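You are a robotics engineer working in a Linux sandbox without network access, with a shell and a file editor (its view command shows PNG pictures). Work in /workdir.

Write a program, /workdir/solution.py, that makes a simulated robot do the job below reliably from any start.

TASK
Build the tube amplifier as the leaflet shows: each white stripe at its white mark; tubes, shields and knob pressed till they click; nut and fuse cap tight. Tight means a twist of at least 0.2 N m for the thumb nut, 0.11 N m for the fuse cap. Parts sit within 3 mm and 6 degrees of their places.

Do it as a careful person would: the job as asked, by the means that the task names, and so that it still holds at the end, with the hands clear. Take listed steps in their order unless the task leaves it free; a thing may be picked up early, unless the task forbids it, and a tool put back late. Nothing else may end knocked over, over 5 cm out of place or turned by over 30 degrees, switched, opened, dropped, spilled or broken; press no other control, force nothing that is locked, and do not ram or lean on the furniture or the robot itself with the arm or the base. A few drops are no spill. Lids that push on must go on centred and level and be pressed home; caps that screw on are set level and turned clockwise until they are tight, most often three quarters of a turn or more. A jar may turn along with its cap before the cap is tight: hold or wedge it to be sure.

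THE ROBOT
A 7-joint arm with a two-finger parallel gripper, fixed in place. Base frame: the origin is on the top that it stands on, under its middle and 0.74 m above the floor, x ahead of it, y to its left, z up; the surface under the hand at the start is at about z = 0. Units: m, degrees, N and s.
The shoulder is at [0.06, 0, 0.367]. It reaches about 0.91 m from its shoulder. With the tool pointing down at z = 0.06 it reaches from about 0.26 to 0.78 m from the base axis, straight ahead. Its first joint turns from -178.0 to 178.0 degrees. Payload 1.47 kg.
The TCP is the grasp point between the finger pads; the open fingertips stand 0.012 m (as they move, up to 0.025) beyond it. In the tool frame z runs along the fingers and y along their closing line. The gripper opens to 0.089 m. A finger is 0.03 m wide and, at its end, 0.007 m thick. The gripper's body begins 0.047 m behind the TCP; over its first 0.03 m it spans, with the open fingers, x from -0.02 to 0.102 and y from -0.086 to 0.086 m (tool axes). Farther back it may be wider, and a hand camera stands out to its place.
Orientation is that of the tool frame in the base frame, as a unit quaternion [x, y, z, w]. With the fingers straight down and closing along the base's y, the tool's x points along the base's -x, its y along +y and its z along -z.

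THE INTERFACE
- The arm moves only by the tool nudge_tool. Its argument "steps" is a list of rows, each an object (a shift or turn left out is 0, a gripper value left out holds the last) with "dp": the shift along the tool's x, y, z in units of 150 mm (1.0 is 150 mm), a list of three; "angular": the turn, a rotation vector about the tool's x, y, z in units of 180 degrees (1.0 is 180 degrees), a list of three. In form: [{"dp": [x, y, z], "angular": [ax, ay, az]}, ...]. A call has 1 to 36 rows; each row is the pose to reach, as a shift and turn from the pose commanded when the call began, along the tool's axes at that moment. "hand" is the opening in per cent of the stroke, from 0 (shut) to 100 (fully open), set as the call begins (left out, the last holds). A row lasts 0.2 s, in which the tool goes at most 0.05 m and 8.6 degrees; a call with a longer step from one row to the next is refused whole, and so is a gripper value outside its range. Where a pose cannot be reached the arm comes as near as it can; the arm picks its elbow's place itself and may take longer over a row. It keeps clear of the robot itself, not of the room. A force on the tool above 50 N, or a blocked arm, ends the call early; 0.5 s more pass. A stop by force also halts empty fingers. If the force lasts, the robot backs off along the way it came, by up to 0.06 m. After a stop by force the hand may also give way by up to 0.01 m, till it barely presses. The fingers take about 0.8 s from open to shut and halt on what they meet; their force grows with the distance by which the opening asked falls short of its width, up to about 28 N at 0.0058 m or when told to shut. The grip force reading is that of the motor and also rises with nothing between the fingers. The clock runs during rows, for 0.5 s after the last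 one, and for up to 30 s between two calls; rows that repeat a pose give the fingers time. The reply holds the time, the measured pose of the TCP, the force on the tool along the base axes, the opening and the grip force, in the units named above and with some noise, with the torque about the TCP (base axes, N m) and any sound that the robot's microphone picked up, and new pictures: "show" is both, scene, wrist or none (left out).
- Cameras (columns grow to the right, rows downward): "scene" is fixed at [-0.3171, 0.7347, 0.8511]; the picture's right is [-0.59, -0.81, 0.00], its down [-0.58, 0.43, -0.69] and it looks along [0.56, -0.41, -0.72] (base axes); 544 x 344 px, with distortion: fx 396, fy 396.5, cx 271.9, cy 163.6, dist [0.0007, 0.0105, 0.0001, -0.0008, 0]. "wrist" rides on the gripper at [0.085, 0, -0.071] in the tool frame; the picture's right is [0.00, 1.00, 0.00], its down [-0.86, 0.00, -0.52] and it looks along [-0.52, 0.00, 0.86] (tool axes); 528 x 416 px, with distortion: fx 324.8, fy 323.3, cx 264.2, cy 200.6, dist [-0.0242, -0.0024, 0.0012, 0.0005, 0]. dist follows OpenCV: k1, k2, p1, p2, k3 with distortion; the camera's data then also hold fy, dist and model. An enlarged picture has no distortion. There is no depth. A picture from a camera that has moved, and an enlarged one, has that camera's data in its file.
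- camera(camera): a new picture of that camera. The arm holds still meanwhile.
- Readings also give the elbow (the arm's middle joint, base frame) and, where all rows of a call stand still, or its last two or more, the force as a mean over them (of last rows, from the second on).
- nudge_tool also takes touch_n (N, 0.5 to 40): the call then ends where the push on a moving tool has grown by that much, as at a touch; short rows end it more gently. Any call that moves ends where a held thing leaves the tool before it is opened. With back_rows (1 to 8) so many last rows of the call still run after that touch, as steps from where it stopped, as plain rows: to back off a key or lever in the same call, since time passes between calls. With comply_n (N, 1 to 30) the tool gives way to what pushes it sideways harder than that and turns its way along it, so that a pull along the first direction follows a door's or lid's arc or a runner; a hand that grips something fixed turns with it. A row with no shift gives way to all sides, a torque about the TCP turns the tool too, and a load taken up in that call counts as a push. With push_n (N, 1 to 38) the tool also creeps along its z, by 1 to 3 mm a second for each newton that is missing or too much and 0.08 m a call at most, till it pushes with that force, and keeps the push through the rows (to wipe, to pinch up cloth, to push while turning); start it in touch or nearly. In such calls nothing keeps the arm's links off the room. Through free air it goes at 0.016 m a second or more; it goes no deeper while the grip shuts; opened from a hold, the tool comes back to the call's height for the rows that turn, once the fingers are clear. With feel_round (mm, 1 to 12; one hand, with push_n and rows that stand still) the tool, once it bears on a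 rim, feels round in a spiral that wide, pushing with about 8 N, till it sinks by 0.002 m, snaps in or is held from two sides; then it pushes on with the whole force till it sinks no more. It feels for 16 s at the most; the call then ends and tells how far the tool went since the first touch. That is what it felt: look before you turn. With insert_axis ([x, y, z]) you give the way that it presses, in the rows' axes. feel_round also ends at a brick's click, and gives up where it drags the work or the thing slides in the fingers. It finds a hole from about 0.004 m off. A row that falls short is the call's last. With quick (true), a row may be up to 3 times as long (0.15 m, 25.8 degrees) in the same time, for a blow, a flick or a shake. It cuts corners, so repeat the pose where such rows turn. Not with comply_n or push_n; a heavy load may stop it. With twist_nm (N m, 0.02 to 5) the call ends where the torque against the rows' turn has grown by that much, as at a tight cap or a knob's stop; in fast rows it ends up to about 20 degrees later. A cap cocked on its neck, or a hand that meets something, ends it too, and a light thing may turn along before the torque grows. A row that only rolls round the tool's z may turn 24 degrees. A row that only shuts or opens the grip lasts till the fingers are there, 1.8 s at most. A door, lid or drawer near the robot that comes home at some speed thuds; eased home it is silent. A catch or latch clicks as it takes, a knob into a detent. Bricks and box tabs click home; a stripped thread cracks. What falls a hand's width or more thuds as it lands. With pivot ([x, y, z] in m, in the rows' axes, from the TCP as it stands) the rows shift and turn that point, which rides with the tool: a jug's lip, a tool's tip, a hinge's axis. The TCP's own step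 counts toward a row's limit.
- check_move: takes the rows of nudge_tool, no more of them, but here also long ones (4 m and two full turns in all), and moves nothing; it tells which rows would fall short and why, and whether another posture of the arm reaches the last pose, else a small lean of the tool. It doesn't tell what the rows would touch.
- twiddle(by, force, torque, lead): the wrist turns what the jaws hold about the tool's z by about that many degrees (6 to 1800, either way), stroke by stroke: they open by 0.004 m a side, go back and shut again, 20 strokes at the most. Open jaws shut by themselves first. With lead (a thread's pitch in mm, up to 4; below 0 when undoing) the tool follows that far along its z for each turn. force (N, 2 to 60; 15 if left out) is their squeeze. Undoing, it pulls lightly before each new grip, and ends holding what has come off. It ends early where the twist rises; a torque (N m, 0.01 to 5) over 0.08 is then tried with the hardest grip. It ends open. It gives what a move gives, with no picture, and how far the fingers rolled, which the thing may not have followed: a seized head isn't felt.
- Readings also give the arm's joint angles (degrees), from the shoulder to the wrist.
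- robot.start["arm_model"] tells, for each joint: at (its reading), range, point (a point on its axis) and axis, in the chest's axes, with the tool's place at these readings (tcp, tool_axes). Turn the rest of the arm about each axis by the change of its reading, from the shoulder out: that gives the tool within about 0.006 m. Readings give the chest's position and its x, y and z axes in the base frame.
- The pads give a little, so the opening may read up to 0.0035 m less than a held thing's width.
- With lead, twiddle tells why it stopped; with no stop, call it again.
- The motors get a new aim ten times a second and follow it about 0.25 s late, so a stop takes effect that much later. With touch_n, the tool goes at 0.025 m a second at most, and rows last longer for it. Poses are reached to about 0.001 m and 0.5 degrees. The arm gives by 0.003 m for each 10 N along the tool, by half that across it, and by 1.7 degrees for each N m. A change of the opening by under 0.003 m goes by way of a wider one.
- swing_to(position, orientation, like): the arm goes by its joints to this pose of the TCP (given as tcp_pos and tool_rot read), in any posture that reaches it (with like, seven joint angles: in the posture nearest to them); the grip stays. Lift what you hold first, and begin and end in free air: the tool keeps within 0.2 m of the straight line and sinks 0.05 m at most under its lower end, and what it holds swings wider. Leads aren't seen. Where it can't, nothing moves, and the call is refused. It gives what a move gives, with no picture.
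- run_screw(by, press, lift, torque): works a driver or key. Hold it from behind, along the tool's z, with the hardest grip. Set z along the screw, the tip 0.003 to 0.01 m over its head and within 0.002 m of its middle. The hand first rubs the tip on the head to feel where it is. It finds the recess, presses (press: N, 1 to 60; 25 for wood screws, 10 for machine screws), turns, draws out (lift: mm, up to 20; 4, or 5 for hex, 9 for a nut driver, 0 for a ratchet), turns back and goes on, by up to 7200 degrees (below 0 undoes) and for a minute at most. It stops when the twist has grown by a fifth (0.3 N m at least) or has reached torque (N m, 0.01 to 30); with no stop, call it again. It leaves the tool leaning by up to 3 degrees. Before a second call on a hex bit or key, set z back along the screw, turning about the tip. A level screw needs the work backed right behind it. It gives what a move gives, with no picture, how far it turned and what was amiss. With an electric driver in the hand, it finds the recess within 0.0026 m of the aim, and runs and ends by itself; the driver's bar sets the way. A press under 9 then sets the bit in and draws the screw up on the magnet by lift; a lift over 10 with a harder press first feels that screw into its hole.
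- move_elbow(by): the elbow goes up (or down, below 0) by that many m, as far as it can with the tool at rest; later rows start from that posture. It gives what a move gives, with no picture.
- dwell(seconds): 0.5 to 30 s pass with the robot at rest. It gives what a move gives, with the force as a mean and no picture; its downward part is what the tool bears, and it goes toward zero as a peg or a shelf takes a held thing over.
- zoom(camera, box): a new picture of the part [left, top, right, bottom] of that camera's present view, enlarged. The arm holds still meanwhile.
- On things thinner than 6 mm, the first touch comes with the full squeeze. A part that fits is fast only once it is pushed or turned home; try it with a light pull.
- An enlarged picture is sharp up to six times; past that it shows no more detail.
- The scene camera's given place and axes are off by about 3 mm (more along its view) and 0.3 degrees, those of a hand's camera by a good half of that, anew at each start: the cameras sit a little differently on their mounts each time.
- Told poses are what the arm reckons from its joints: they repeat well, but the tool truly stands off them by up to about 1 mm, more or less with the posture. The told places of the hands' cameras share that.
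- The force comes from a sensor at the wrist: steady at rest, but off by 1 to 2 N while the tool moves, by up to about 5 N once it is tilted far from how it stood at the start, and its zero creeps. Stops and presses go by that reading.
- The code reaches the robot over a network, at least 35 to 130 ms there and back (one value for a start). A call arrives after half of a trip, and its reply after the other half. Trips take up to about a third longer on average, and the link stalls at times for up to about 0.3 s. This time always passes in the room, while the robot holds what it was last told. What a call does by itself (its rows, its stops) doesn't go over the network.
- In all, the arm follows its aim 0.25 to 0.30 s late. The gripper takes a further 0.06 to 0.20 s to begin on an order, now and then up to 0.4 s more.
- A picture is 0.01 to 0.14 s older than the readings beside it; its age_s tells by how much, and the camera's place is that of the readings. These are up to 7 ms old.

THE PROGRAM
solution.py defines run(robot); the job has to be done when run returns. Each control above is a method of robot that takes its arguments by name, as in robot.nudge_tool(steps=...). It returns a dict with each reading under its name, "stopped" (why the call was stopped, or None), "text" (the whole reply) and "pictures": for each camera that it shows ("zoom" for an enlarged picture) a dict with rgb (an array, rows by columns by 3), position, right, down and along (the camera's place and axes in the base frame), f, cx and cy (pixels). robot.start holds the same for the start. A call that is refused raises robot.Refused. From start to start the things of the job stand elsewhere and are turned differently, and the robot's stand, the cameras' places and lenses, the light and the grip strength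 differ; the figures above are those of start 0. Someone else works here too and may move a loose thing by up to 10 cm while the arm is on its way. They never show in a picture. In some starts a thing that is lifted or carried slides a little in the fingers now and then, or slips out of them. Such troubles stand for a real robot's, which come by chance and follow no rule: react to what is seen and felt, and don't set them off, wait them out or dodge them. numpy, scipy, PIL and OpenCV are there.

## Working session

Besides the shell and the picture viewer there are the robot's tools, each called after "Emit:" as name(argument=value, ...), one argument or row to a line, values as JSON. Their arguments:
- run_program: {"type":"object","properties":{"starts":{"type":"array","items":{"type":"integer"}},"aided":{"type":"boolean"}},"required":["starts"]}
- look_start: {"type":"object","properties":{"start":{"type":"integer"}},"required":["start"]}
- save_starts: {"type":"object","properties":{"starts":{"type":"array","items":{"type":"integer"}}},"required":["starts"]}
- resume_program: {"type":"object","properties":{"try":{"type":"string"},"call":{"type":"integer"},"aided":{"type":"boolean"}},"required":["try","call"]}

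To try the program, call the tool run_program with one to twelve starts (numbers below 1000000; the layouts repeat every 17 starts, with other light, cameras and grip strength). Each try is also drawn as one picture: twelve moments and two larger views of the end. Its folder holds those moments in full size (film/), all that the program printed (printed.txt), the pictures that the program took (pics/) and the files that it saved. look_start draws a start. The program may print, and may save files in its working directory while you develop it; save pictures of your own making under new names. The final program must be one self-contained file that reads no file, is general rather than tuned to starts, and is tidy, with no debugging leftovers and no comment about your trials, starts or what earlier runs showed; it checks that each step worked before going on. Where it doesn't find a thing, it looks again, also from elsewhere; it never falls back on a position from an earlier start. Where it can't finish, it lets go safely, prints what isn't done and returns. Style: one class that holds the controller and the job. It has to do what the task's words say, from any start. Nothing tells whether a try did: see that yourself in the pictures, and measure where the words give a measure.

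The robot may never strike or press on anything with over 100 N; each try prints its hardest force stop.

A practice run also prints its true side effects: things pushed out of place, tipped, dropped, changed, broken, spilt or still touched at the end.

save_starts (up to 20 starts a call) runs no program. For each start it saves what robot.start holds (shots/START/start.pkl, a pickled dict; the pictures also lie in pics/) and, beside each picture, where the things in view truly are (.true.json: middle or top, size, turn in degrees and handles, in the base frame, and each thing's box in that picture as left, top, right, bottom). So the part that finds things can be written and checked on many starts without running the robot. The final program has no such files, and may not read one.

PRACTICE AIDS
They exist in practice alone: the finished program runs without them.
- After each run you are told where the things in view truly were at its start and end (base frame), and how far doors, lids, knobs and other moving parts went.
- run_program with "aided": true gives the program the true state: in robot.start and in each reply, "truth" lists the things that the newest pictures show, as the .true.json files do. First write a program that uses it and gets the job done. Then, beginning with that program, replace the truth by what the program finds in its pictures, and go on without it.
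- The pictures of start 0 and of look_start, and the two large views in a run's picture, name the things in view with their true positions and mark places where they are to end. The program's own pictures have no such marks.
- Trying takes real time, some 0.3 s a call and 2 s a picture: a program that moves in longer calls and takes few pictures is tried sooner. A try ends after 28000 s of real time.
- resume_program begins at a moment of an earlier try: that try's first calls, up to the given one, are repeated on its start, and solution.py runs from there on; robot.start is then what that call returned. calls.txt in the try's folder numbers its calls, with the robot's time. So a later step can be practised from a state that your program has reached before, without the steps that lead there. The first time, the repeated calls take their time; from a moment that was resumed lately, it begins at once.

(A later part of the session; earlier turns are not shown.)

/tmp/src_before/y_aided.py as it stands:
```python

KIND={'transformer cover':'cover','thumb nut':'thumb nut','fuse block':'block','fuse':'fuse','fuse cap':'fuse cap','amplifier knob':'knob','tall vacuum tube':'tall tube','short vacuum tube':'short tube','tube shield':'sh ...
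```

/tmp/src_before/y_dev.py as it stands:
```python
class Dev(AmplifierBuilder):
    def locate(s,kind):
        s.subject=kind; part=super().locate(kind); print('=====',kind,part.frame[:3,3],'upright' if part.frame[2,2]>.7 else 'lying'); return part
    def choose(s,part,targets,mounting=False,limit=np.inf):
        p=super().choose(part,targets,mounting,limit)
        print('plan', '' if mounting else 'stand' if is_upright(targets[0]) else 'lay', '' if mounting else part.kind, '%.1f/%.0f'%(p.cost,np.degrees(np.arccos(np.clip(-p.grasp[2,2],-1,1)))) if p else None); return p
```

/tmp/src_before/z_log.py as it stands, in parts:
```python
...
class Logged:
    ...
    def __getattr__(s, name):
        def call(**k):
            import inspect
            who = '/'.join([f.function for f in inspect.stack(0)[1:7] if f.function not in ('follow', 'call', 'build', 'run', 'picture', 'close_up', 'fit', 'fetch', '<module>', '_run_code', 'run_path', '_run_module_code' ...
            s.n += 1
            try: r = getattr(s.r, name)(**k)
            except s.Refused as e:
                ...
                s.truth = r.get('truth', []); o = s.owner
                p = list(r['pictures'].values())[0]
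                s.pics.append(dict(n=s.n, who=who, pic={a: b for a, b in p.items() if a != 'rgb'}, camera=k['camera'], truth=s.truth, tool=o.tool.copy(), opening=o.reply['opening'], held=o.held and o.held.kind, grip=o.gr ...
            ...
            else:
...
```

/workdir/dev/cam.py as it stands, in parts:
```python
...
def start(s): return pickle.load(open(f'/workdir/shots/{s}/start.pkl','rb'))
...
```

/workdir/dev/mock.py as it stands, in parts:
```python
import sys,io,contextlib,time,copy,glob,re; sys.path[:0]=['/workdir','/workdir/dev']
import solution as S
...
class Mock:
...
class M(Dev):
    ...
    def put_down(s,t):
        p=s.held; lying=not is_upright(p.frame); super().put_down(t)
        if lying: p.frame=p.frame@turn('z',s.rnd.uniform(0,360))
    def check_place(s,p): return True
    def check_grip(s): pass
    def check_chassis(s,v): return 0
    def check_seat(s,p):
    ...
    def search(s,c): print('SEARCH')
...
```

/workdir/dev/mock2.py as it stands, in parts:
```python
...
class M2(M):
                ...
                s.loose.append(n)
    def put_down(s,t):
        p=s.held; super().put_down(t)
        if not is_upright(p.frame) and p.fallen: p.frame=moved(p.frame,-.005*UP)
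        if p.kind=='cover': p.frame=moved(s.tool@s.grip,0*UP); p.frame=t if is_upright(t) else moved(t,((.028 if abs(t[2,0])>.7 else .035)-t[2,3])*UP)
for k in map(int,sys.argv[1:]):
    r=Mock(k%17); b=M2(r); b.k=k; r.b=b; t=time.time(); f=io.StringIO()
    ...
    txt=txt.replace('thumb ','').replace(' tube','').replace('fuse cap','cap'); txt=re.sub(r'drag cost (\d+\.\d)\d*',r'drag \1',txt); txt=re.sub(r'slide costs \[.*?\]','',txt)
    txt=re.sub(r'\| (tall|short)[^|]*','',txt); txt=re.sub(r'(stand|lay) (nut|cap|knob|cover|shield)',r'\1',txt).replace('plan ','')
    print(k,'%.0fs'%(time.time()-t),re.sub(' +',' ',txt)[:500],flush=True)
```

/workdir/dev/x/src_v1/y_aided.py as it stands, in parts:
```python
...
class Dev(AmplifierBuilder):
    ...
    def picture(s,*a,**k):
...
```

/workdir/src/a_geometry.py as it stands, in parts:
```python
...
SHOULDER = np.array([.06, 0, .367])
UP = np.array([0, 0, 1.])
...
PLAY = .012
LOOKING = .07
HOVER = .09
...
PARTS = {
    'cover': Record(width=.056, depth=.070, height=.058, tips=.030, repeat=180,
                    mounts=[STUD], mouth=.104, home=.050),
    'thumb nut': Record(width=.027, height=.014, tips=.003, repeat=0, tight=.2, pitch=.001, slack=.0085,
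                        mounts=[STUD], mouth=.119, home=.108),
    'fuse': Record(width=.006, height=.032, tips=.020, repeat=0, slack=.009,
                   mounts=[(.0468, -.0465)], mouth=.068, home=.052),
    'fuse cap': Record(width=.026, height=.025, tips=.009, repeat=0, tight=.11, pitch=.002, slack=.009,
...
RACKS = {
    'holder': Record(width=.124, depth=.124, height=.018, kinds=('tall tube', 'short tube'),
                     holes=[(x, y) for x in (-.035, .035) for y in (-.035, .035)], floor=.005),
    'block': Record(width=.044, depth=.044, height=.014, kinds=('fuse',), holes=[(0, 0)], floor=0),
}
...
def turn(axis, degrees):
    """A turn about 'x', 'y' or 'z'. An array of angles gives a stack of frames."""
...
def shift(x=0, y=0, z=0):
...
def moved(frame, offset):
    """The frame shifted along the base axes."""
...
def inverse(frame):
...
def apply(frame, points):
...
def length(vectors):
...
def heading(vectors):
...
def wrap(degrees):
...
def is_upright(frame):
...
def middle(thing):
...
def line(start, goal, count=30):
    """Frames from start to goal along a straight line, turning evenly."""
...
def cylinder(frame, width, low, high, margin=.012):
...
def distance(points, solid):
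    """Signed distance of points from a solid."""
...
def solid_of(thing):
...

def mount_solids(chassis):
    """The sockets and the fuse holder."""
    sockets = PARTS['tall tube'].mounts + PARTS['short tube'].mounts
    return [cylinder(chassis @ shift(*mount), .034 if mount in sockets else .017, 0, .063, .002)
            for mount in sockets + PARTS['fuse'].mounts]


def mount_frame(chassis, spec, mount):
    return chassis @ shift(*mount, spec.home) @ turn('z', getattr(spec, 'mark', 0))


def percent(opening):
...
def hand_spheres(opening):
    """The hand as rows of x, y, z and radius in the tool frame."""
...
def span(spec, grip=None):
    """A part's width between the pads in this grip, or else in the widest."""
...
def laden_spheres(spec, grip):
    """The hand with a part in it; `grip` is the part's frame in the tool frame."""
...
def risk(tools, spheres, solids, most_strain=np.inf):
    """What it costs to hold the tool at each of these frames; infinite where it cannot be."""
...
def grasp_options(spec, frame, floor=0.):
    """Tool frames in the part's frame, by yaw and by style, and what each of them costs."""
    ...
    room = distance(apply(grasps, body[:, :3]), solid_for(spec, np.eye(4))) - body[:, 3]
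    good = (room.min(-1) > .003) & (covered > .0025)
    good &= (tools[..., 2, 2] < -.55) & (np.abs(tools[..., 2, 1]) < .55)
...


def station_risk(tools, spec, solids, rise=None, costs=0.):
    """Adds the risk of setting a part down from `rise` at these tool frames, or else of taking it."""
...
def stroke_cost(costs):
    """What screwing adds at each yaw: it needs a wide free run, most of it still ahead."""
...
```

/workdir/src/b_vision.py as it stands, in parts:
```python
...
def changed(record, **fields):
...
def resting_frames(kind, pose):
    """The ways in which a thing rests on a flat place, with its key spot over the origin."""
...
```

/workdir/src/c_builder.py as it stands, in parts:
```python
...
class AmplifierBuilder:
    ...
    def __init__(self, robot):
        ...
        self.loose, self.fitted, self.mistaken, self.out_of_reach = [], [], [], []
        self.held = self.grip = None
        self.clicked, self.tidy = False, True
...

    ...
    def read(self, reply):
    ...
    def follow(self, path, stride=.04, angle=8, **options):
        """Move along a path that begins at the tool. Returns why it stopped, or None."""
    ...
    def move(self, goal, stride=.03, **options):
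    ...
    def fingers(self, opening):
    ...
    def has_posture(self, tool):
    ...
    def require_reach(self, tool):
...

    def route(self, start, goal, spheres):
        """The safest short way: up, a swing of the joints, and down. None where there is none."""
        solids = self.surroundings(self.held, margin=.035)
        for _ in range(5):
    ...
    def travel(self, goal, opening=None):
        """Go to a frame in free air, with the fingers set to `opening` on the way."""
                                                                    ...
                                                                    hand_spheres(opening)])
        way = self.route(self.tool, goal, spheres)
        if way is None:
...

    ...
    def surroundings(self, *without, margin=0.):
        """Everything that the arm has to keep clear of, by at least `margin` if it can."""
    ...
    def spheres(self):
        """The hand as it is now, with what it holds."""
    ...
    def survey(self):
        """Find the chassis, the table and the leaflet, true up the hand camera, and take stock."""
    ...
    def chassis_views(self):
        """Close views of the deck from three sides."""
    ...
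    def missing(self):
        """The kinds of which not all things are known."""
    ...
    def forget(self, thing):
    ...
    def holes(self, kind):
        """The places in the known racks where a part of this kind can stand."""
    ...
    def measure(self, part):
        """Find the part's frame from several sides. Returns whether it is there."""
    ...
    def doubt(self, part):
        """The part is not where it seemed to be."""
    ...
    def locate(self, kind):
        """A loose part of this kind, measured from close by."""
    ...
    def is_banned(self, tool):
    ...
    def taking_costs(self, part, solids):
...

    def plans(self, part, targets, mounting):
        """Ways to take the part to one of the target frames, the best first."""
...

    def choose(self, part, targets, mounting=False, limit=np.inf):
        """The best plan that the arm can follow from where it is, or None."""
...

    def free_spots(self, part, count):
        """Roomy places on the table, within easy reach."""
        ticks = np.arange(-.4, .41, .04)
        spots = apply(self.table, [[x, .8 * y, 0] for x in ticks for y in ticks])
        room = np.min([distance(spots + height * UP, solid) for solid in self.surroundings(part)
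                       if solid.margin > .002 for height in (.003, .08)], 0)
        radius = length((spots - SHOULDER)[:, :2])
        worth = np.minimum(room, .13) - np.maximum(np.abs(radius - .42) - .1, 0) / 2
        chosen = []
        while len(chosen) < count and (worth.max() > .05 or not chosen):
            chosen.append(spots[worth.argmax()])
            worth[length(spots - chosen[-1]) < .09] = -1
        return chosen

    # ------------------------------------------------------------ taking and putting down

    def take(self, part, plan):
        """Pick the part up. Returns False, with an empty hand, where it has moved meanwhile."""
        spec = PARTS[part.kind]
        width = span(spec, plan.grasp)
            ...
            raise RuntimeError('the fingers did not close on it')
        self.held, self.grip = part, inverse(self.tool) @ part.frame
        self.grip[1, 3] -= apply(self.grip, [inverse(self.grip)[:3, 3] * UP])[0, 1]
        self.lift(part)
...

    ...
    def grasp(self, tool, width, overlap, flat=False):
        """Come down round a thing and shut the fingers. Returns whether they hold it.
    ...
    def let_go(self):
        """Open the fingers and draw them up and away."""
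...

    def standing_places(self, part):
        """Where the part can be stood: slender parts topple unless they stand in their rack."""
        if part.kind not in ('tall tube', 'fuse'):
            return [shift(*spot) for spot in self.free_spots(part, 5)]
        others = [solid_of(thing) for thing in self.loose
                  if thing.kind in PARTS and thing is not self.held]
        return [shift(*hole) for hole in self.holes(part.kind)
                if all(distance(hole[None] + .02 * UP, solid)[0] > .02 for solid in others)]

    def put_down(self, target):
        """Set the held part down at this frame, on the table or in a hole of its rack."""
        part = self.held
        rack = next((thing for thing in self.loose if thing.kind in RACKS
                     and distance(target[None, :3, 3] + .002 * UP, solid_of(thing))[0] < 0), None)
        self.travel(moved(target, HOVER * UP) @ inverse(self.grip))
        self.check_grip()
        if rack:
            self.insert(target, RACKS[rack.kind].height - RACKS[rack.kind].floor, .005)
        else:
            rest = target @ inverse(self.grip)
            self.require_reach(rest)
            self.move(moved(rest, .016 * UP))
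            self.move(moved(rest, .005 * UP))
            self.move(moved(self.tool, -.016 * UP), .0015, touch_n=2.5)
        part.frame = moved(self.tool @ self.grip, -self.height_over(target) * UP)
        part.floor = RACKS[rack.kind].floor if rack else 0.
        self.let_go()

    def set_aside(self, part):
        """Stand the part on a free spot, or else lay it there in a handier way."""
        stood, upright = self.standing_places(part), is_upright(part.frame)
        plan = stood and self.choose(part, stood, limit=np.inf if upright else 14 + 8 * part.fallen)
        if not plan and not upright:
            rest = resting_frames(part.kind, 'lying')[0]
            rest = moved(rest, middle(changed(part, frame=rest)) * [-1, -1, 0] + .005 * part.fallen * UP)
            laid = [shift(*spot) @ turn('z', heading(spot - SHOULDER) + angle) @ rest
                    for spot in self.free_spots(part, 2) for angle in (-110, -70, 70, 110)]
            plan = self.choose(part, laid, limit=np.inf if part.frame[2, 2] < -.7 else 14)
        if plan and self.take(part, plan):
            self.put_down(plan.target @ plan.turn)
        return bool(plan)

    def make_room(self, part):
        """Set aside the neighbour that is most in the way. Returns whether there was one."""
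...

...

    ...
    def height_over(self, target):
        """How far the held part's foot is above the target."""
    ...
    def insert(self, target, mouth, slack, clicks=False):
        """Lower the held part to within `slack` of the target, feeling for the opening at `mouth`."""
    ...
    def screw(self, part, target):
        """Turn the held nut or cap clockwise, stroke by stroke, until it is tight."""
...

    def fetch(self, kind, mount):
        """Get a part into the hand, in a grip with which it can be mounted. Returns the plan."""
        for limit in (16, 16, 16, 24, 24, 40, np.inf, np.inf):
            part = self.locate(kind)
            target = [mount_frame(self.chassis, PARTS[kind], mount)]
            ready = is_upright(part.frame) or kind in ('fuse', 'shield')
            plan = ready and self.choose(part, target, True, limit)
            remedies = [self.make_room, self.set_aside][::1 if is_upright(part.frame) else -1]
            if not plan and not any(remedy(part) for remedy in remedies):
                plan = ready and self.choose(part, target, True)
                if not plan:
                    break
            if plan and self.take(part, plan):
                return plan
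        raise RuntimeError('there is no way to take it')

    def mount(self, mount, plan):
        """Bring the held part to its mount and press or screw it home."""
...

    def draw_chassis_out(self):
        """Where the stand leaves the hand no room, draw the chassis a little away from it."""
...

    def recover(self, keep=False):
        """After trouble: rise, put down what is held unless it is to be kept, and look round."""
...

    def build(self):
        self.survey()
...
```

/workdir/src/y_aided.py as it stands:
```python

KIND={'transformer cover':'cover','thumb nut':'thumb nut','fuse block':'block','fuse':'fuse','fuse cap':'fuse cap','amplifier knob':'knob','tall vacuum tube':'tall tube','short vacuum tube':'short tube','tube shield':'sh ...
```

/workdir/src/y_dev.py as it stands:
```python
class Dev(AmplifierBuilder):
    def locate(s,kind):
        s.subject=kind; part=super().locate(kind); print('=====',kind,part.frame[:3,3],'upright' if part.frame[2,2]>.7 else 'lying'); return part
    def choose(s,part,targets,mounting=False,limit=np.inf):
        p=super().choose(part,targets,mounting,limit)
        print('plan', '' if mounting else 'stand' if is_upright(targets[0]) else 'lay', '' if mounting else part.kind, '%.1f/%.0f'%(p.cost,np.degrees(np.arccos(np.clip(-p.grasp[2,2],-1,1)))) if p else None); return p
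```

```bash
cd /workdir; cat > dev/sub.py <<'E'
A,B,C='/workdir/src/a_geometry.py','/workdir/src/b_vision.py','/workdir/src/c_builder.py'
def sub(path, old, new):
    s=open(path).read(); assert s.count(old)==1,(old[:70],s.count(old)); open(path,'w').write(s.replace(old,new))
def block(path, start, end, new):
    s=open(path).read(); assert s.count(start)==1,(start,s.count(start)); i=s.index(start); j=s.index(end,i+1) if end else len(s); open(path,'w').write(s[:i]+new+s[j:])
E
python3 - <<'E'
import sys; sys.path[:0]=['/workdir/dev']
from sub import *
block(A,'def mount_solids','def mount_frame','''def mount_solids(chassis):
    """The sockets and the fuse holder."""
    return [cylinder(chassis @ shift(*mount), width, 0, height, .002)
            for kind, width, height in (('tall tube', .034, .063), ('short tube', .034, .063),
                                        ('fuse', .017, .0686)) for mount in PARTS[kind].mounts]


''')
block(C,'    def set_aside(self','    def make_room','''    def set_aside(self, part, limit=14):
        """Stand the part on a free spot, or else lay it there in a handier way."""
        stood, tilted = self.standing_places(part), abs(part.frame[2, 2]) < .7
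        plan = stood and self.choose(part, stood, limit=limit if tilted else np.inf)
        if not plan and not is_upright(part.frame):
            rest = resting_frames(part.kind, 'lying')[0]
            rest = moved(rest, middle(changed(part, frame=rest)) * [-1, -1, 0])
            laid = [shift(*spot[:2], .005 * part.fallen) @ turn('z', heading(spot - SHOULDER) + angle)
                    @ rest for spot in self.free_spots(part, 2) for angle in (-110, -70, 70, 110)]
            plan = self.choose(part, laid, limit=limit if tilted else np.inf)
        if plan and self.take(part, plan):
            self.put_down(plan.target @ plan.turn)
        return bool(plan)

''')
block(C,'    def fetch(self','    def mount(self','''    def fetch(self, kind, mount):
        """Get a part into the hand, in a grip with which it can be mounted. Returns the plan."""
        part, spec = None, PARTS[kind]
        for limit in (15, 15, 15, 22, 22, 40, 40, np.inf, np.inf):
            part = part or self.locate(kind)
            target = mount_frame(self.chassis, spec, mount) @ shift(z=.006 * (kind == 'fuse'))
            ready = is_upright(part.frame) or kind in ('fuse', 'shield')
            plan = ready and self.choose(part, [target], True, limit)
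            if plan and self.take(part, plan):
                return plan
            if plan or (self.make_room(part) or self.set_aside(part) if is_upright(part.frame)
                        else self.set_aside(part, limit) or self.make_room(part)):
                part = None
        raise RuntimeError('there is no way to take it')

''')
E
cat > dev/w32.py <<'E'
import sys; sys.path[:0]=['/workdir','/workdir/dev']
from mock import *
np.set_printoptions(precision=1,suppress=True,linewidth=220)
r=Mock(4); b=M(r); b.k=4; r.b=b; b.survey()
kind=sys.argv[1]; spec=PARTS[kind]
part=[t for t in b.loose if t.kind==kind][0]; spot=b.free_spots(part,1)[0]; print(spot)
R=resting_frames(kind,'lying')
for ang in (0,60,110,180):
  for rest in R[::36]:
    part.frame=shift(*spot)@turn('z',heading(spot-SHOULDER)+ang)@rest; part.floor=0
    yaws,g,c=b.taking_costs(part,b.surroundings(part))
    sl=np.round(np.degrees(np.arccos(np.clip(-g[0,:,2,2],-1,1)))); print(ang,'take',{int(s):round(float(c[:,sl==s].min()),1) for s in np.unique(sl)})
    t=mount_frame(b.chassis,spec,spec.mounts[0])@shift(z=.006)
    for m,tt in ((True,[t]),(False,b.standing_places(part))):
        print('   ',m,[(round(float(p.cost),1),round(np.degrees(np.arccos(-p.grasp[2,2])))) for p in itertools.islice(b.plans(part,tt,m),8)])
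E
dev/mk.sh y_aided.py y_dev.py; python3 dev/w32.py fuse; python3 dev/w32.py cover
```

```text
1851 /workdir/solution.py
[-0.   0.5  0. ]
0 take {45: inf, 55: inf, 65: 5.2, 78: 7.8, 90: 6.4, 105: 8.7, 125: inf, 135: inf}
    True []
    False []
60 take {45: inf, 55: inf, 65: 31.4, 78: 15.6, 90: 5.3, 105: 4.5, 125: inf, 135: inf}
    True []
    False []
110 take {45: inf, 55: inf, 65: 30.5, 78: 14.4, 90: 5.3, 105: 4.2, 125: inf, 135: inf}
    True []
    False []
180 take {45: inf, 55: inf, 65: 9.5, 78: 8.4, 90: 6.4, 105: 6.8, 125: inf, 135: inf}
    True []
    False []
[-0.   0.5  0. ]
0 take {45: inf, 55: 1.7, 65: 1.8, 78: 5.9, 90: 6.5, 105: 6.5, 125: 7.2, 135: inf}
    True [(3.1, 55), (3.2, 55), (3.3, 55), (3.4, 55), (3.4, 55), (3.5, 55), (3.5, 55), (3.7, 55)]
    False [(2.1, 55), (2.2, 65), (2.2, 55), (2.3, 55), (2.4, 55), (2.5, 55), (2.6, 65), (2.7, 65)]
0 take {45: inf, 55: 1.7, 65: 1.9, 78: 6.0, 90: 6.4, 105: 6.5, 125: 7.2, 135: inf}
    True []
    False [(2.1, 55), (2.2, 55), (2.3, 55), (2.4, 55), (2.4, 65), (2.5, 55), (2.7, 55), (2.8, 65)]
60 take {45: 31.6, 55: 32.3, 65: 24.0, 78: 10.1, 90: 3.8, 105: 1.8, 125: 2.1, 135: 2.3}
    True [(6.8, 90), (7.0, 90), (7.2, 90), (7.3, 90), (8.1, 90), (8.3, 90), (8.5, 90), (8.6, 90)]
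    False [(25.7, 65), (26.0, 65), (26.5, 65), (26.9, 65), (27.0, 65), (27.5, 65), (27.8, 65), (27.9, 65)]
60 take {45: 32.6, 55: 33.2, 65: 24.3, 78: 9.9, 90: 3.8, 105: 1.8, 125: 2.1, 135: 2.3}
    True []
    False [(26.0, 65), (26.3, 65), (26.9, 65), (27.3, 65), (27.3, 65), (27.9, 65), (28.1, 65), (28.2, 65)]
110 take {45: 67.9, 55: 39.0, 65: 21.3, 78: 9.2, 90: 3.8, 105: 1.7, 125: 1.8, 135: 1.8}
    True [(6.7, 90), (6.9, 90), (7.1, 90), (7.1, 90), (8.0, 90), (8.1, 90), (8.4, 90), (8.4, 90)]
    False [(23.0, 65), (23.3, 65), (23.5, 65), (23.9, 65), (24.1, 65), (24.3, 65), (24.3, 65), (24.3, 65)]
110 take {45: 66.3, 55: 37.5, 65: 20.4, 78: 8.9, 90: 3.8, 105: 1.7, 125: 1.7, 135: 1.8}
    True []
    False [(22.0, 65), (22.3, 65), (22.5, 65), (22.8, 65), (23.0, 65), (23.1, 65), (23.2, 65), (23.2, 65)]
180 take {45: 13.2, 55: 6.2, 65: 5.7, 78: 6.1, 90: 6.5, 105: 3.8, 125: inf, 135: inf}
    True [(6.0, 65), (6.4, 65), (6.5, 55), (7.1, 65), (7.3, 55), (7.4, 55), (7.4, 65), (7.5, 55)]
    False [(6.6, 55), (6.7, 55), (6.8, 55), (7.5, 55), (7.6, 55), (7.7, 55), (7.7, 55), (7.8, 55)]
180 take {45: 12.7, 55: 5.2, 65: 5.6, 78: 6.0, 90: 6.4, 105: 4.0, 125: inf, 135: inf}
    True []
    False [(6.0, 55), (6.1, 55), (6.3, 55), (6.5, 55), (7.0, 55), (7.2, 55), (7.4, 55), (7.7, 55)]
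```

```bash
cd /workdir; python3 - <<'E'
import sys; sys.path[:0]=['/workdir/dev']
from sub import *
sub(A,"covered > .0025","covered > .0018")
block(C,'    def set_aside(self','    def make_room','''    def lying_places(self, part):
        """Where to lay the part so that it is then easy to stand it up."""
        def cost(frame):
            _, grasps, costs = self.taking_costs(changed(part, frame=frame, floor=0.), solids)
            return costs[grasps[..., 2, 2] < -.5].min()

        solids, rest = self.surroundings(part), resting_frames(part.kind, 'lying')[0]
        rest = moved(rest, middle(changed(part, frame=rest)) * [-1, -1, 0])
        frames = [shift(*spot) @ turn('z', heading(spot - SHOULDER) + angle) @ rest
                  for spot in self.free_spots(part, 3) for angle in (-110, -70, 70, 110)]
        return [moved(frame, .005 * part.fallen * UP) for frame in sorted(frames, key=cost)[:5]]

    def set_aside(self, part, limit=14):
        """Stand the part on a free spot, or else lay it there in a handier way."""
        stood = self.standing_places(part)
        limit = limit if abs(part.frame[2, 2]) < .7 else np.inf
        plan = stood and self.choose(part, stood, limit=limit)
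        if not plan and not is_upright(part.frame):
            plan = self.choose(part, self.lying_places(part), limit=limit)
        if plan and self.take(part, plan):
            self.put_down(plan.target @ plan.turn)
        return bool(plan)

''')
E
dev/mk.sh y_aided.py y_dev.py; python3 dev/w32.py fuse
export OMP_NUM_THREADS=1 OPENBLAS_NUM_THREADS=1; (timeout 500 python3 dev/mock2.py 0 4 5 6 7 8 > /tmp/m1 2>&1 & timeout 500 python3 dev/mock2.py 9 10 11 13 14 15 16 > /tmp/m2 2>&1; wait); cat /tmp/m1 /tmp/m2 | sed 's/stand None lay/L/g; s/stand fuse None lay fuse/L/g' | cut -c1-420
```

```text
1860 /workdir/solution.py
[-0.   0.5  0. ]
0 take {45: inf, 55: 7.1, 65: 5.1, 78: 7.8, 90: 6.4, 105: 8.7, 125: 10.7, 135: inf}
    True []
    False []
60 take {45: 34.4, 55: 38.1, 65: 31.4, 78: 15.6, 90: 5.3, 105: 4.5, 125: 5.9, 135: 6.0}
    True [(34.4, 45), (34.5, 45), (34.5, 45), (34.5, 45), (34.7, 45), (34.7, 45), (34.9, 45), (34.9, 45)]
    False []
110 take {45: 86.9, 55: 52.4, 65: 30.5, 78: 14.4, 90: 5.3, 105: 4.2, 125: 5.5, 135: 5.5}
    True []
    False []
180 take {45: inf, 55: 10.0, 65: 9.5, 78: 8.4, 90: 6.4, 105: 6.8, 125: inf, 135: inf}
    True [(13.9, 55), (14.2, 55), (14.4, 55), (15.1, 55), (16.0, 55), (16.1, 55), (16.2, 55), (16.3, 55)]
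    False []
0 88s  | cover L 58.8/125 | cover stand 0.5/45 | cover 0.9/8 | nut L 64.0/125 | nut stand 3.8/65 | nut 7.5/16 | fuse None L 4.2/90 | fuse None L 3.9/78 | fuse None L 1.9/90 | fuse None L 4.1/78 | fuse None L 4.6/78 | fuse None L 1.9/90 | fuse None L None None L None None L
4 86s  drag 2.5 | cover L 13.8/125 | cover stand 0.9/45 | cover 0.3/8 | nut L 16.4/125 | nut stand 2.8/65 | nut 6.1/8 | fuse None L 1.9/90 | fuse None L 1.9/90 | fuse None L None None L None None L None None L None None L None None L None None L None fuse: there is no way 
5 108s  | cover L 4.8/125 | cover stand 0.9/45 | cover 0.0/0 | nut L 7.9/125 | nut stand 2.0/78 | nut 4.5/0 | fuse None L None None L None None L None None L None None L None None L None None L None None L None None L None fuse: there is no way to take it SEARCH | fuse None
6 53s  drag 1.4 | cover stand 7.3/65 | cover 0.3/8 | nut L 7.4/125 | nut stand 2.0/78 | nut 4.9/0 | fuse None L None L 5.9/135 | fuse 7.1/90 | cap L 4.5/125 | cap stand 1.2/45 | cap 4.3/16 | knob stand 0.8/45 | knob 2.4/16 | shield 6.2/55 | shield 3.6/78 All done. 
Traceback (most recent call last):
  File "/workdir/dev/mock2.py", line 23, in <module>
    with contextlib.redirect_stdout(f): b.build()
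                                        ~~~~~~~^^
  File "/workdir/solution.py", line 1845, in build
    while steps and self.fit(*steps[0]):
                    ~~~~~~~~^^^^^^^^^^^
  File "/workdir/solution.py", line 1771, in fit
    self.mount(mount, plan)
                      ^^^^
UnboundLocalError: cannot access local variable 'plan' where it is not associated with a value
9 71s  drag 0.9 | cover L None L None L None L None L None L None L None L None L None cover: there is no way to take it SEARCH | cover L None L None L None L None L None L None L None L None L None cover: there is no way to take it SEARCH | cover L None stan
10 42s  | cover L 2.6/135 | cover stand 0.9/45 | cover 0.2/0 | nut L 12.5/135 | nut stand 2.8/78 | nut 4.7/0 | fuse None L 1.9/90 | fuse 5.5/45 | cap L 3.5/125 | cap stand 1.2/45 | cap 4.6/16 | knob L 2.4/125 | knob stand 1.2/45 | knob 1.8/8 | shield 3.9/45 | shield 3.6/65 All done. 
11 43s  | cover stand 1.2/45 | cover 1.1/16 | nut L 34.4/125 | nut stand 3.2/65 | nut 7.8/16 | fuse None lay fuse 6.1/90 | fuse 4.9/45 | cap L 61.3/125 | cap stand 0.9/45 | cap 5.3/16 | knob L 46.5/125 | knob stand 1.7/55 | knob 6.0/25 | shield None stand 4.7/78 | shield 4.1/16 | shield 3.6/78 All done. 
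13 49s  drag 1.3 | cover L 3.7/135 | cover stand 0.6/45 | cover 0.3/8 | nut L 6.1/125 | nut stand 2.7/78 | nut 5.4/0 | fuse None L None L 6.7/125 | fuse None L 4.6/105 | fuse 7.6/65 | cap L 4.6/125 | cap stand 1.2/45 | cap 6.7/16 | knob stand 1.0/45 | knob 2.7/16 | shield 3.4/45 | shield 3.6/78 All done. 
14 41s  | cover L 3.6/135 | cover stand 0.6/45 | cover 0.0/0 | nut L 9.5/135 | nut stand 2.1/78 | nut 4.5/0 | fuse 6.0/55 | cap L 4.6/125 | cap stand 0.9/45 | cap 3.3/16 | knob L 3.2/125 | knob stand 1.3/55 | knob 1.9/16 | shield 3.3/45 | shield 3.2/45 All done. 
15 62s  | cover L 2.6/135 | cover stand 1.0/45 | cover 0.0/0 | nut L 6.2/125 | nut stand 2.2/78 | nut 4.5/0 | fuse 4.8/90 | cap L 4.3/125 | cap stand 1.0/45 | cap 1.5/8 | knob L 2.6/125 | knob stand 1.1/55 | knob 0.0/0 | shield 4.0/55 | shield 7.5/55 All done. 
16 115s  | cover stand 3.4/65 | cover 1.1/16 | nut L 70.6/125 | nut stand 2.7/65 | nut 10.3/35 | fuse None L None None L None None L None None L None None L None None L None None L None None L None None L None fuse: there is no way to take it SEARCH | fuse None L N
```

```bash
cd /workdir; python3 - <<'E'
import sys; sys.path[:0]=['/workdir/dev']
from sub import *
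sub(A," repeat=0, slack=.009,\n"," repeat=0,\n")
block(C,'    def plans(self','    def free_spots','''    def plans(self, part, targets, mounting, sequels):
        """Ways to take the part to one of the target frames, the best first.

        `sequels` tells what it costs to go on from each of the targets.
        """
        spec, solids = PARTS[part.kind], self.surroundings(part)
        yaws, grasps, taking = self.taking_costs(part, solids)
        first = taking.argmin(0)
        grasps = turn('z', yaws[:, None] - yaws[first]) @ grasps[first, np.arange(len(first))]
        if abs(part.frame[2, 2]) < .7 or not mounting and is_upright(targets[0]):
            taking = np.where(yaws[:, None] == yaws[first], taking, np.inf)
        tools, hand = targets[0] @ grasps, hand_spheres(spec.width + PLAY)
        useful = (tools[..., 2, 2] < .02) & (np.abs(tools[..., 2, 1]) < .3)
        useful &= (apply(tools, hand[:, :3])[..., 2] - hand[:, 3]).min(-1) > .002
        order = np.argsort(np.where(useful.any(0), taking.min(0), np.inf))
        styles = order[np.unique(grasps[0, order, 2, :3].round(2) + 2, True, axis=0)[1]]
        grasps, taking, useful = grasps[:, styles], taking[:, styles], useful[:, styles]
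        repeat = spec.repeat if mounting else 0
        rise = spec.mouth - spec.home + .06 if mounting else HOVER
        useful &= np.isfinite(taking if repeat == 360 else taking.min(0))
        placing = np.array([station_risk(target @ grasps, spec, solids, rise, np.where(useful, 0, np.inf))
                            + sequel for target, sequel in zip(targets, sequels)])
        if mounting and hasattr(spec, 'tight'):
            placing += stroke_cost(placing[0])
        fits = (yaws[:, None] - yaws) % (repeat or 10) == 0
        costs = np.where(fits[..., None], taking[:, None] + placing[:, None], np.inf)
        while np.isfinite(costs.min()):
            which, first, second, style = np.unravel_index(costs.argmin(), costs.shape)
            yield Record(grasp=grasps[first, style], rise=rise, cost=costs.min(), mounting=mounting,
                         turn=turn('z', yaws[second] - yaws[first]), target=targets[which])
            alike = [np.abs(wrap(yaws - yaws[index])) < 25 for index in (first, second)]
            costs[which, alike[0][:, None] & alike[1], style] = np.inf

    def choose(self, part, targets, limit=np.inf, mounting=False, sequels=itertools.repeat(0)):
        """The best plan that the arm can follow from where it is, or None."""
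        spec = PARTS[part.kind]
        for plan in itertools.islice(self.plans(part, targets, mounting, sequels), 25):
            if plan.cost > limit:
                break
            take, place = part.frame @ plan.grasp, plan.target @ plan.turn @ plan.grasp
            over = take @ shift(z=-HOVER), moved(place, plan.rise * UP)
            if (not self.is_banned(take) and not self.is_banned(place)
                    and self.route(self.tool, over[0], hand_spheres(span(spec) + PLAY))
                    and self.route(moved(take, HOVER * UP), over[1],
                                   laden_spheres(spec, inverse(plan.grasp)), part)
                    and self.has_posture(take) and self.has_posture(place)):
                return plan
        return None

''')
sub(C,'''    def route(self, start, goal, spheres):''','''    def route(self, start, goal, spheres, carried=None):''')
sub(C,'''self.surroundings(self.held, margin=.035)''','''self.surroundings(carried, margin=.035)''')
sub(C,'''way = self.route(self.tool, goal, spheres)''','''way = self.route(self.tool, goal, spheres, self.held)''')
sub(C,'''        self.held, self.grip = part, inverse(self.tool) @ part.frame
''','''        self.held, self.plan, self.grip = part, plan, inverse(self.tool) @ part.frame
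''')
sub(C,"self.held = self.grip = None","self.held = self.plan = self.grip = None")
block(C,'    def standing_places','    def make_room','''    def standing_places(self, part):
        """Where the part can be stood: a tall tube topples unless it stands in the holder."""
        if part.kind != 'tall tube':
            return [shift(*spot) for spot in self.free_spots(part, 5)]
        others = [solid_of(thing) for thing in self.loose if thing.kind in PARTS and thing is not part]
        return [shift(*hole) for hole in self.holes(part.kind)
                if all(distance(hole[None] + .02 * UP, solid)[0] > .02 for solid in others)]

    def lying_places(self, part):
        """Where the part can be laid, and what it then costs to stand it up."""
        solids, rest = self.surroundings(part), resting_frames(part.kind, 'lying')[0]
        rest = moved(rest, middle(changed(part, frame=rest)) * [-1, -1, 0])
        frames = [shift(*spot) @ turn('z', heading(spot - SHOULDER) + angle) @ rest
                  for spot in self.free_spots(part, 4) for angle in (-110, -70, 70, 110, 180)]
        sequels = []
        for frame in frames:
            _, grasps, costs = grasp_options(PARTS[part.kind], frame)
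            costs[(grasps[..., 2, 2] > -.5) | (np.abs((frame @ grasps)[..., 2, 1]) > .1)] = np.inf
            costs[costs > costs.min() + 1] = np.inf
            sequels.append(station_risk(frame @ grasps, PARTS[part.kind], solids, costs=costs).min())
        return moved(np.array(frames), .005 * part.fallen * UP), np.array(sequels) - min(*sequels, 9)

    def put_down(self, target, floor):
        """Set the held part down at this frame, on a flat place or in a hole of its rack."""
        part = self.held
        rack = next((RACKS[thing.kind] for thing in self.loose if thing.kind in RACKS
                     and distance(target[None, :3, 3] + .002 * UP, solid_of(thing))[0] < 0), None)
        self.travel(moved(target, HOVER * UP) @ inverse(self.grip))
        self.check_grip()
        if rack:
            self.insert(target, rack.height - rack.floor, .005)
        else:
            rest = target @ inverse(self.grip)
            self.require_reach(rest)
            self.move(moved(rest, .016 * UP))
            self.move(moved(rest, .005 * UP))
            self.move(moved(self.tool, -.016 * UP), .0015, touch_n=2.5)
        part.frame = moved(self.tool @ self.grip, -self.height_over(target) * UP)
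        part.floor = floor
        self.let_go()

    def put_back(self):
        """Set the held part down as it was taken: on its old place, or else on a free spot."""
        part = self.held
        under = np.r_[middle(part)[:2], part.floor]
        for spot in [under, *self.free_spots(part, 3)]:
            try:
                return self.put_down(moved(part.frame, spot - under), spot[2])
            except RuntimeError:
                if not self.held:
                    raise
                self.rise()
        raise RuntimeError('it cannot be put down')

    def set_aside(self, part, limit=np.inf):
        """Stand the part on a free spot, or else lay it there in a handier way."""
        stood = self.standing_places(part)
        plan = stood and self.choose(part, stood, limit)
        if not plan and not is_upright(part.frame):
            laid, sequels = self.lying_places(part)
            plan = self.choose(part, laid, limit, sequels=sequels)
        if plan and self.take(part, plan):
            self.put_down(plan.target @ plan.turn, plan.target[2, 3] * is_upright(plan.target))
        return bool(plan)

''')
block(C,'    def fetch(self','    def draw_chassis_out','''    def fetch(self, kind, mount):
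        """Get a part into the hand, in a grip with which it can be mounted."""
        part = None
        for limit in (15, 15, 15, 22, 22, 22, 40, 40, np.inf, np.inf, np.inf):
            part = part or self.locate(kind)
            if is_upright(part.frame):
                plan = self.choose(part, [mount_frame(self.chassis, PARTS[kind], mount)], limit, True)
                if plan and self.take(part, plan):
                    return
                shifted = plan or self.make_room(part) or self.set_aside(part, limit)
            else:
                shifted = self.set_aside(part, limit) or self.make_room(part)
            part = None if shifted else part
        raise RuntimeError('there is no way to take it')

    def mount(self, mount):
        """Bring the held part to its mount and press or screw it home."""
        part, spec, plan = self.held, PARTS[self.held.kind], self.plan
        target = mount_frame(self.chassis, spec, mount) @ plan.turn
        self.travel(moved(target, plan.rise * UP) @ inverse(self.grip))
        self.check_grip()
        if self.check_chassis([self.picture()]) > .006:
            raise RuntimeError('the chassis has moved')
        target = mount_frame(self.chassis, spec, mount) @ plan.turn
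        self.insert(target, spec.mouth - spec.home, getattr(spec, 'slack', .0025),
                    hasattr(spec, 'clicks'))
        if hasattr(spec, 'tight'):
            self.screw(part, target)
        self.let_go()
        self.forget(part)
        self.fitted.append(changed(part, frame=target, mount=mount))
        self.check_seat(self.fitted[-1])

    def fit(self, kind, mount):
        """Do one step of the leaflet. Returns whether it is done."""
        trouble = None
        for attempt in range(6):
            try:
                if trouble:
                    self.recover(keep=attempt % 2 == 1)
                if not self.held:
                    self.fetch(kind, mount)
                self.mount(mount)
                return True
            except RuntimeError as error:
                trouble = error
                print(f'{kind}: {trouble}')
        return False

''')
block(C,'    def recover(self','    def build(self','''    def rise(self):
        """Draw the hand straight up, clear of everything on the table."""
        self.move(moved(self.tool, max(.22 - self.tool[2, 3], .02) * UP), .02)

    def recover(self, keep=False):
        """After trouble: rise, put back what is held unless it is to be kept, and look round."""
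        centre = self.tool[:3, 3]
        self.rise()
        if self.held and not (keep and self.plan.mounting):
            self.put_back()
        if not self.held:
            self.check_chassis(self.chassis_views()[1::2])
            self.search(centre)

''')
open('/workdir/src/y_dev.py','w').write('''class Dev(AmplifierBuilder):
    def locate(s,kind):
        s.subject=kind; part=super().locate(kind); print('=====',kind,part.frame[:3,3],'upright' if part.frame[2,2]>.7 else 'lying' if part.frame[2,2]>-.7 else 'overturned'); return part
    def choose(s,part,targets,limit=np.inf,mounting=False,**k):
        p=super().choose(part,targets,limit,mounting,**k)
        print('plan', '' if mounting else 'stand' if is_upright(targets[0]) else 'lay', '' if mounting else part.kind, '%.1f/%.0f'%(p.cost,np.degrees(np.arccos(np.clip(-p.grasp[2,2],-1,1)))) if p else None); return p
''')
sub('/workdir/dev/mock.py','''    def put_down(s,t):
        p=s.held; lying=not is_upright(p.frame); super().put_down(t)''','''    def put_down(s,t,fl):
        p=s.held; lying=not is_upright(p.frame); super().put_down(t,fl)''')
sub('/workdir/dev/mock2.py','''    def put_down(s,t):
        p=s.held; super().put_down(t)''','''    def put_down(s,t,fl):
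        p=s.held; super().put_down(t,fl)''')
sub('/workdir/dev/mock2.py',"r'(stand|lay) (nut|cap|knob|cover|shield)'","r'(stand|lay) (nut|cap|knob|cover|shield|fuse)'")
E
dev/mk.sh y_aided.py y_dev.py
export OMP_NUM_THREADS=1 OPENBLAS_NUM_THREADS=1; (timeout 560 python3 dev/mock2.py 0 4 5 6 7 8 > /tmp/m1 2>&1 & timeout 560 python3 dev/mock2.py 9 10 11 13 14 16 > /tmp/m2 2>&1; wait); cat /tmp/m1 /tmp/m2 | sed 's/stand None lay/L/g' | cut -c1-420
```

```text
1877 /workdir/solution.py
0 66s  | cover L None L None L None L 16.6/125 | cover stand 11.4/55 | cover 2.7/25 | nut L None L None L None L 17.8/125 | nut stand 11.4/65 | nut 7.5/16 | fuse L 4.8/90 | fuse stand 4.9/55 | fuse 2.5/25 | cap L None L None L None L 16.6/125 | cap stand 6.6/55 | cap 6.5/25 | knob L None L None L 
4 97s  drag 2.5 | cover L 6.1/125 | cover stand 1.9/55 | cover 1.2/16 | nut L 8.5/125 | nut stand 5.9/65 | nut 6.1/8 | fuse L 2.0/90 | fuse L 2.1/90 | fuse L None L None L None L None L None L None L None L None L None fuse: there is no way to take it SEARCH | fuse L None L None L None stand None 
5 114s  | cover L 5.1/125 | cover stand 0.6/45 | cover 0.0/0 | nut L 8.1/125 | nut stand 3.0/65 | nut 4.5/0 | fuse L None L None L None L None L None L None L None L None L None L None L None fuse: there is no way to take it SEARCH | fuse L None L None L None L None L None
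6 44s  drag 1.4 | cover stand 7.3/65 | cover 0.3/8 | nut L 7.4/125 | nut stand 3.2/65 | nut 4.9/0 | fuse L None L 7.2/125 | fuse L 4.5/90 | fuse stand 4.8/45 | fuse 1.4/16 | cap L 4.7/125 | cap stand 1.3/45 | cap 4.3/16 | knob stand 1.2/55 | knob 3.2/16 | shield stand 2.2/78 | shield 1.4/8 | shield stand 1.6/78 | shield 0.6/0 All done. 
7 59s  drag 1.1 | cover L 5.2/135 | cover stand 3.0/78 | cover 0.7/8 | nut L 6.5/125 | nut stand 4.0/65 | nut 4.8/8 | fuse L 4.7/105 | fuse L 1.9/90 | fuse stand 4.8/45 | fuse 2.3/16 | cap L 5.3/125 | cap stand 1.2/45 | cap 5.8/16 NOLOOK | knob L 10.6/125 | knob stand 1.6/55 | knob 8.7/35 | shield stand 0.9/55 | shield 4.2/25 | shield stand 0.7/45 | shield 1.8/8 All done. 
8 42s  drag 1.7 | cover L 2.5/105 | cover stand 0.6/45 | cover 0.3/8 | nut L 6.9/125 | nut stand 2.6/65 | nut 5.1/0 | fuse L 3.8/90 | fuse stand 7.0/65 | fuse 1.8/16 | cap L 6.3/125 | cap stand 0.8/45 | cap 5.1/16 | knob L 3.4/125 | knob stand 0.9/45 | knob 2.5/16 | shield stand 1.7/78 | shield 2.2/16 | shield stand 0.9/55 | shield 1.0/8 All done. 
9 60s  drag 0.9 | cover L None L None L None L None L None L None L None L None L None L None L None cover: there is no way to take it SEARCH | cover L None L None L None L None L None L None L None L None L None L None stand None la
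10 100s  | cover L 3.0/135 | cover stand 0.9/45 | cover 0.2/0 | nut L None L None L None L None L None L None L None L None L None L None L None nut: there is no way to take it SEARCH | nut L None L None L None L None L None L None L None L None st
11 59s  | cover stand 1.2/45 | cover 1.1/16 | nut L None L None L None L 19.4/125 | nut stand 12.4/65 | nut 7.8/16 | fuse L 6.4/90 | fuse stand 4.9/45 | fuse 1.8/16 | cap L None L None L None L 18.4/125 | cap stand 9.4/65 | cap 5.9/25 | knob L None L None L None L 16.9/125 | knob stand 9.6/65 | knob 10.1/25 | shield stand 4.7/78 | shiel
13 46s  drag 1.3 | cover L 3.7/135 | cover stand 0.6/45 | cover 0.3/8 | nut L 6.1/125 | nut stand 3.1/65 | nut 5.4/0 | fuse L None L 6.7/125 | fuse L 4.7/105 | fuse stand 7.8/65 | fuse 2.4/16 | cap L 4.9/125 | cap stand 0.9/45 | cap 6.7/16 | knob stand 1.5/65 | knob 2.7/16 | shield stand 0.7/45 | shield 2.5/16 | shield stand 0.9/55 | shield 1.5/8 All done. 
14 138s  | cover L 3.6/135 | cover stand 0.9/45 | cover 0.0/0 | nut L None L None L None L None L None L None L None L None L None L None L None nut: there is no way to take it SEARCH | nut L None L None L None L None L None L None L None L None st
16 117s  | cover stand 3.4/65 | cover 1.1/16 | nut L None L None L None L None L None L None L 31.7/125 | nut L 7.8/90 | nut L 1.9/65 | nut stand 2.7/65 | nut 10.3/35 | fuse L None L None L None L None L None L None L None L None L None L None L No
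```

```bash
cd /workdir; python3 - <<'E'
import sys; sys.path[:0]=['/workdir/dev']
from sub import *
block(C,'    def free_spots','    # ------------------------------------------------------------ taking','''    def free_spots(self, part, count):
        """Roomy places on the table, where the hand can also lean to either side."""
        ticks, solids = np.arange(-.4, .41, .04), self.surroundings(part)
        spots = apply(self.table, [[x, .8 * y, 0] for x in ticks for y in ticks])
        room = np.min([distance(spots + height * UP, solid) for solid in solids
                       if solid.margin > .002 for height in (.003, .08)], 0)
        tools = (shift(*(spots + .04 * UP).T) @ turn('z', heading(spots - SHOULDER) + 90))[:, None]
        tools = tools @ turn('z', [0, 0, 180, 180]) @ turn('y', [140, 220] * 2)
        leaning = risk(tools, hand_spheres(LOOKING), solids).reshape(-1, 2, 2).min(1).clip(max=20)
        radius = length((spots - SHOULDER)[:, :2])
        worth = np.minimum(room, .11) - np.maximum(np.abs(radius - .42) - .1, 0) / 2
        worth = np.where(worth > .045, worth - .002 * leaning.sum(1) + 1, worth)
        chosen = []
        while len(chosen) < count and (worth.max() > .5 or not chosen):
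            chosen.append(spots[worth.argmax()])
            worth[length(spots - chosen[-1]) < .09] = -1
        return chosen

''')
sub('/workdir/dev/mock.py',"if lying: p.frame","if lying and (is_upright(p.frame) or not p.fallen): p.frame")
sub('/workdir/dev/mock2.py',"for k in map(int,sys.argv[1:]):","for k in map(int,sys.argv[1:]) if __name__=='__main__' else []:")
E
dev/mk.sh y_aided.py y_dev.py
cat > dev/w33.py <<'E'
import sys; sys.path[:0]=['/workdir','/workdir/dev']
from mock2 import *
np.set_printoptions(precision=3,suppress=True,linewidth=220)
for a in sys.argv[1:]:
    k,kind=a.split(':'); k=int(k)
    r=Mock(k); b=M2(r); b.k=k; r.b=b; b.survey()
    part=[t for t in b.loose if t.kind==kind][0]
    yaws,g,c=b.taking_costs(part,b.surroundings(part)); c0=grasp_options(PARTS[kind],part.frame,part.floor)[2]
    sl=np.round(np.degrees(np.arccos(np.clip(-g[0,:,2,2],-1,1))))
    print(a,middle(part),'chassis',apply(inverse(b.chassis),[middle(part)]),'axis',part.frame[:3,2],'take',{int(s):(round(float(c0[:,sl==s].min()),1),round(float(c[:,sl==s].min()),1)) for s in np.unique(sl)})
    print('  spots',np.array(b.free_spots(part,4))[:,:2].round(2).tolist(),b.lying_places(part)[1].round(1))
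E
python3 dev/w33.py 0:cover 11:knob 5:fuse 16:fuse "10:thumb nut" "14:thumb nut" 9:cover
```

```text
1881 /workdir/solution.py
0:cover [0.389 0.104 0.029] chassis [[0.088 0.152 0.029]] axis [ 0. -0. -1.] take {45: (inf, inf), 55: (inf, inf), 65: (inf, inf), 78: (inf, inf), 90: (inf, inf), 105: (inf, inf), 125: (1.7, 4.3), 135: (1.7, 5.2)}
  spots [[-0.06, 0.49], [-0.06, 0.37], [0.42, -0.19], [0.04, 0.37]] [ 0.3  0.  66.5 60.9 10.4  0.4  0.  82.7 95.8  inf  inf  inf  0.5  0.4  inf  0.4  0.3 30.7 32.9  inf]
11:knob [ 0.289 -0.122  0.009] chassis [[0.305 0.071 0.009]] axis [ 0. -0. -1.] take {45: (inf, inf), 55: (inf, inf), 65: (inf, inf), 78: (inf, inf), 90: (inf, inf), 105: (inf, inf), 125: (1.7, 3.7), 135: (1.7, 2.8)}
  spots [[-0.06, 0.49], [-0.06, 0.37], [0.03, 0.37], [0.32, -0.19]] [ 0.3  0.  66.9 68.2 11.6  0.4  0.2 93.4 94.8  inf  0.4  0.2 36.6 40.5  inf  inf  inf  0.5  0.5  inf]
5:fuse [-0.022 -0.159  0.003] chassis [[ 0.253 -0.245  0.003]] axis [0.985 0.174 0.   ] take {45: (3.9, inf), 55: (4.4, inf), 65: (4.6, inf), 78: (3.5, inf), 90: (1.7, inf), 105: (3.9, inf), 125: (5.2, inf), 135: (5.2, inf)}
  spots [[0.34, 0.4], [0.26, 0.32], [0.22, -0.49], [0.33, -0.43]] [1.5 0.  0.  0.3 inf 0.4 0.5 0.  0.4 inf inf inf inf 0.7 1.  6.3 inf inf inf 1.3]
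16:fuse [ 0.253 -0.026  0.003] chassis [[0.322 0.031 0.003]] axis [-0.174 -0.985  0.   ] take {45: (3.9, inf), 55: (4.4, inf), 65: (4.6, inf), 78: (3.5, inf), 90: (1.7, inf), 105: (3.9, inf), 125: (5.2, inf), 135: (5.2, inf)}
  spots [[-0.1, 0.47], [-0.04, 0.39], [-0.04, 0.55], [-0.1, 0.31]] [  0.3   0.   85.   90.3   inf   0.4   0.2  77.3  80.9  16.7   0.3   0.4  32.8  59.3   4.7   0.4   0.8 109.2   inf   inf]
10:thumb nut [-0.021 -0.45   0.007] chassis [[0.018 0.217 0.007]] axis [ 0. -0. -1.] take {45: (inf, inf), 55: (inf, inf), 65: (inf, inf), 78: (inf, inf), 90: (inf, inf), 105: (inf, inf), 125: (1.7, inf), 135: (2.5, 12.3)}
  spots [[0.46, 0.05], [-0.3, 0.05], [-0.3, -0.04], [0.38, -0.01]] [ 0.4  0.2  0.   0.4  8.5 85.6 85.5  inf  0.4  inf 26.1  inf  0.2  0.4  inf  0.5  0.2  0.2  0.5  inf]
14:thumb nut [ 0.08  -0.178  0.007] chassis [[ 0.224 -0.121  0.007]] axis [ 0. -0. -1.] take {45: (inf, inf), 55: (inf, inf), 65: (inf, inf), 78: (inf, inf), 90: (inf, inf), 105: (inf, inf), 125: (1.7, inf), 135: (2.5, 9.0)}
  spots [[0.41, 0.38], [0.31, 0.37], [0.09, -0.38], [0.29, 0.27]] [0.3 0.  0.  0.3 0.8 0.4 0.1 0.  0.4 inf inf inf 0.3 0.4 inf 2.3 0.2 0.2 0.4 inf]
9:cover [ 0.125 -0.464  0.029] chassis [[0.34  0.136 0.029]] axis [ 0.  0. -1.] take {45: (inf, inf), 55: (inf, inf), 65: (inf, inf), 78: (inf, inf), 90: (inf, inf), 105: (inf, inf), 125: (1.7, inf), 135: (1.7, inf)}
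  spots [[0.32, 0.39], [0.43, 0.28], [0.31, 0.29], [0.06, -0.47]] [0.4 0.  0.  0.4 inf 0.4 0.  0.  0.4 inf 0.4 0.  0.  0.4 inf inf inf 0.2 0.3 inf]
```

```bash
cd /workdir; python3 - <<'E'
import sys; sys.path[:0]=['/workdir/dev']
from sub import *
sub(C,"worth - .002 * leaning.sum(1) + 1","worth - .004 * leaning.sum(1) + 1")
sub(C,".005 * part.fallen * UP","(.007 if part.fallen else 0) * UP")
sub(C,"self.move(moved(self.tool, -.016 * UP), .0015, touch_n=2.5)","self.move(moved(self.tool, -.017 * UP), .0015, touch_n=2.5)")
E
cat > src/y_stress.py <<'E'

class Dev(Dev):
    def drop(s,mount):
        rnd=s.rnd; plan=s.plan; part=s.held
        way=s.route(s.tool,moved(plan.target@plan.turn,plan.rise*UP)@inverse(s.grip),s.spheres(),part)
        share=rnd.uniform(-.4,.6); path=np.vstack([line(s.tool,way.across[0],8),way.across]); k=int(max(share,0)*len(path))
        if share<0: s.move(moved(s.tool,share*.15*UP)); path=line(s.tool,moved(s.tool,.04*UP),6)
        if k>1: s.follow(path[:k])
        print('DROP',part.kind,round(share,2),s.tool[:3,3],s.reply['time_s']); s.held=None
        s.follow(path[max(k-1,0):max(k-1,0)+6],.015,hand=percent(s.reply['opening']+.012)); s.held=part
        s.fingers(0)
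    def mount(s,mount):
        if s.todo: s.todo=False; s.drop(mount)
        print('GOT',s.held.kind,s.reply['time_s']); s.put_back()
    def inspect(s,part):
        ok=s.measure(part); c=[t for t in s.robot.truth if KIND.get(t['name'])==part.kind]
        if c: t=min(c,key=lambda t:length(t['centre']-middle(part))); print('  truth',part.kind,ok,'tilt',t.get('tilt'),'mine',round(np.degrees(np.arccos(part.frame[2,2].clip(-1,1)))),'err',((middle(part)-t['centre'])*1000).round(1))
        if ok: return True
        s.doubt(part); s.search(middle(part)); return False
    def build(s):
        s.rnd=np.random.default_rng(int(s.robot.start['pictures']['wrist']['f']*100))
        s.survey(); print('stock', s.missing())
        kinds=['cover','thumb nut','fuse','fuse cap','knob','shield',s.rnd.choice(['tall tube','short tube'])]; s.rnd.shuffle(kinds)
        for kind in kinds:
            s.todo=True; kind=str(kind); t=s.reply['time_s']
            ok=s.fit3(kind); print('All' if ok else 'Not',kind,round(s.reply['time_s']-t))
            if not ok:
                if s.held: s.fingers(s.reply['opening']+PLAY); s.rise()
                break
    def fit3(s,kind):
        trouble=None
        for attempt in range(4):
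            try:
                if trouble: s.recover()
                s.fetch(kind,PARTS[kind].mounts[0]); s.mount(None); return True
            except RuntimeError as e:
                trouble=e; print(('' if attempt else ' ')+f'{kind}: {e}')
                if 'nowhere' in str(e): break
        return False
E
dev/mk.sh y_aided.py y_dev.py y_stress.py z_log.py
```

```text
1960 /workdir/solution.py
```

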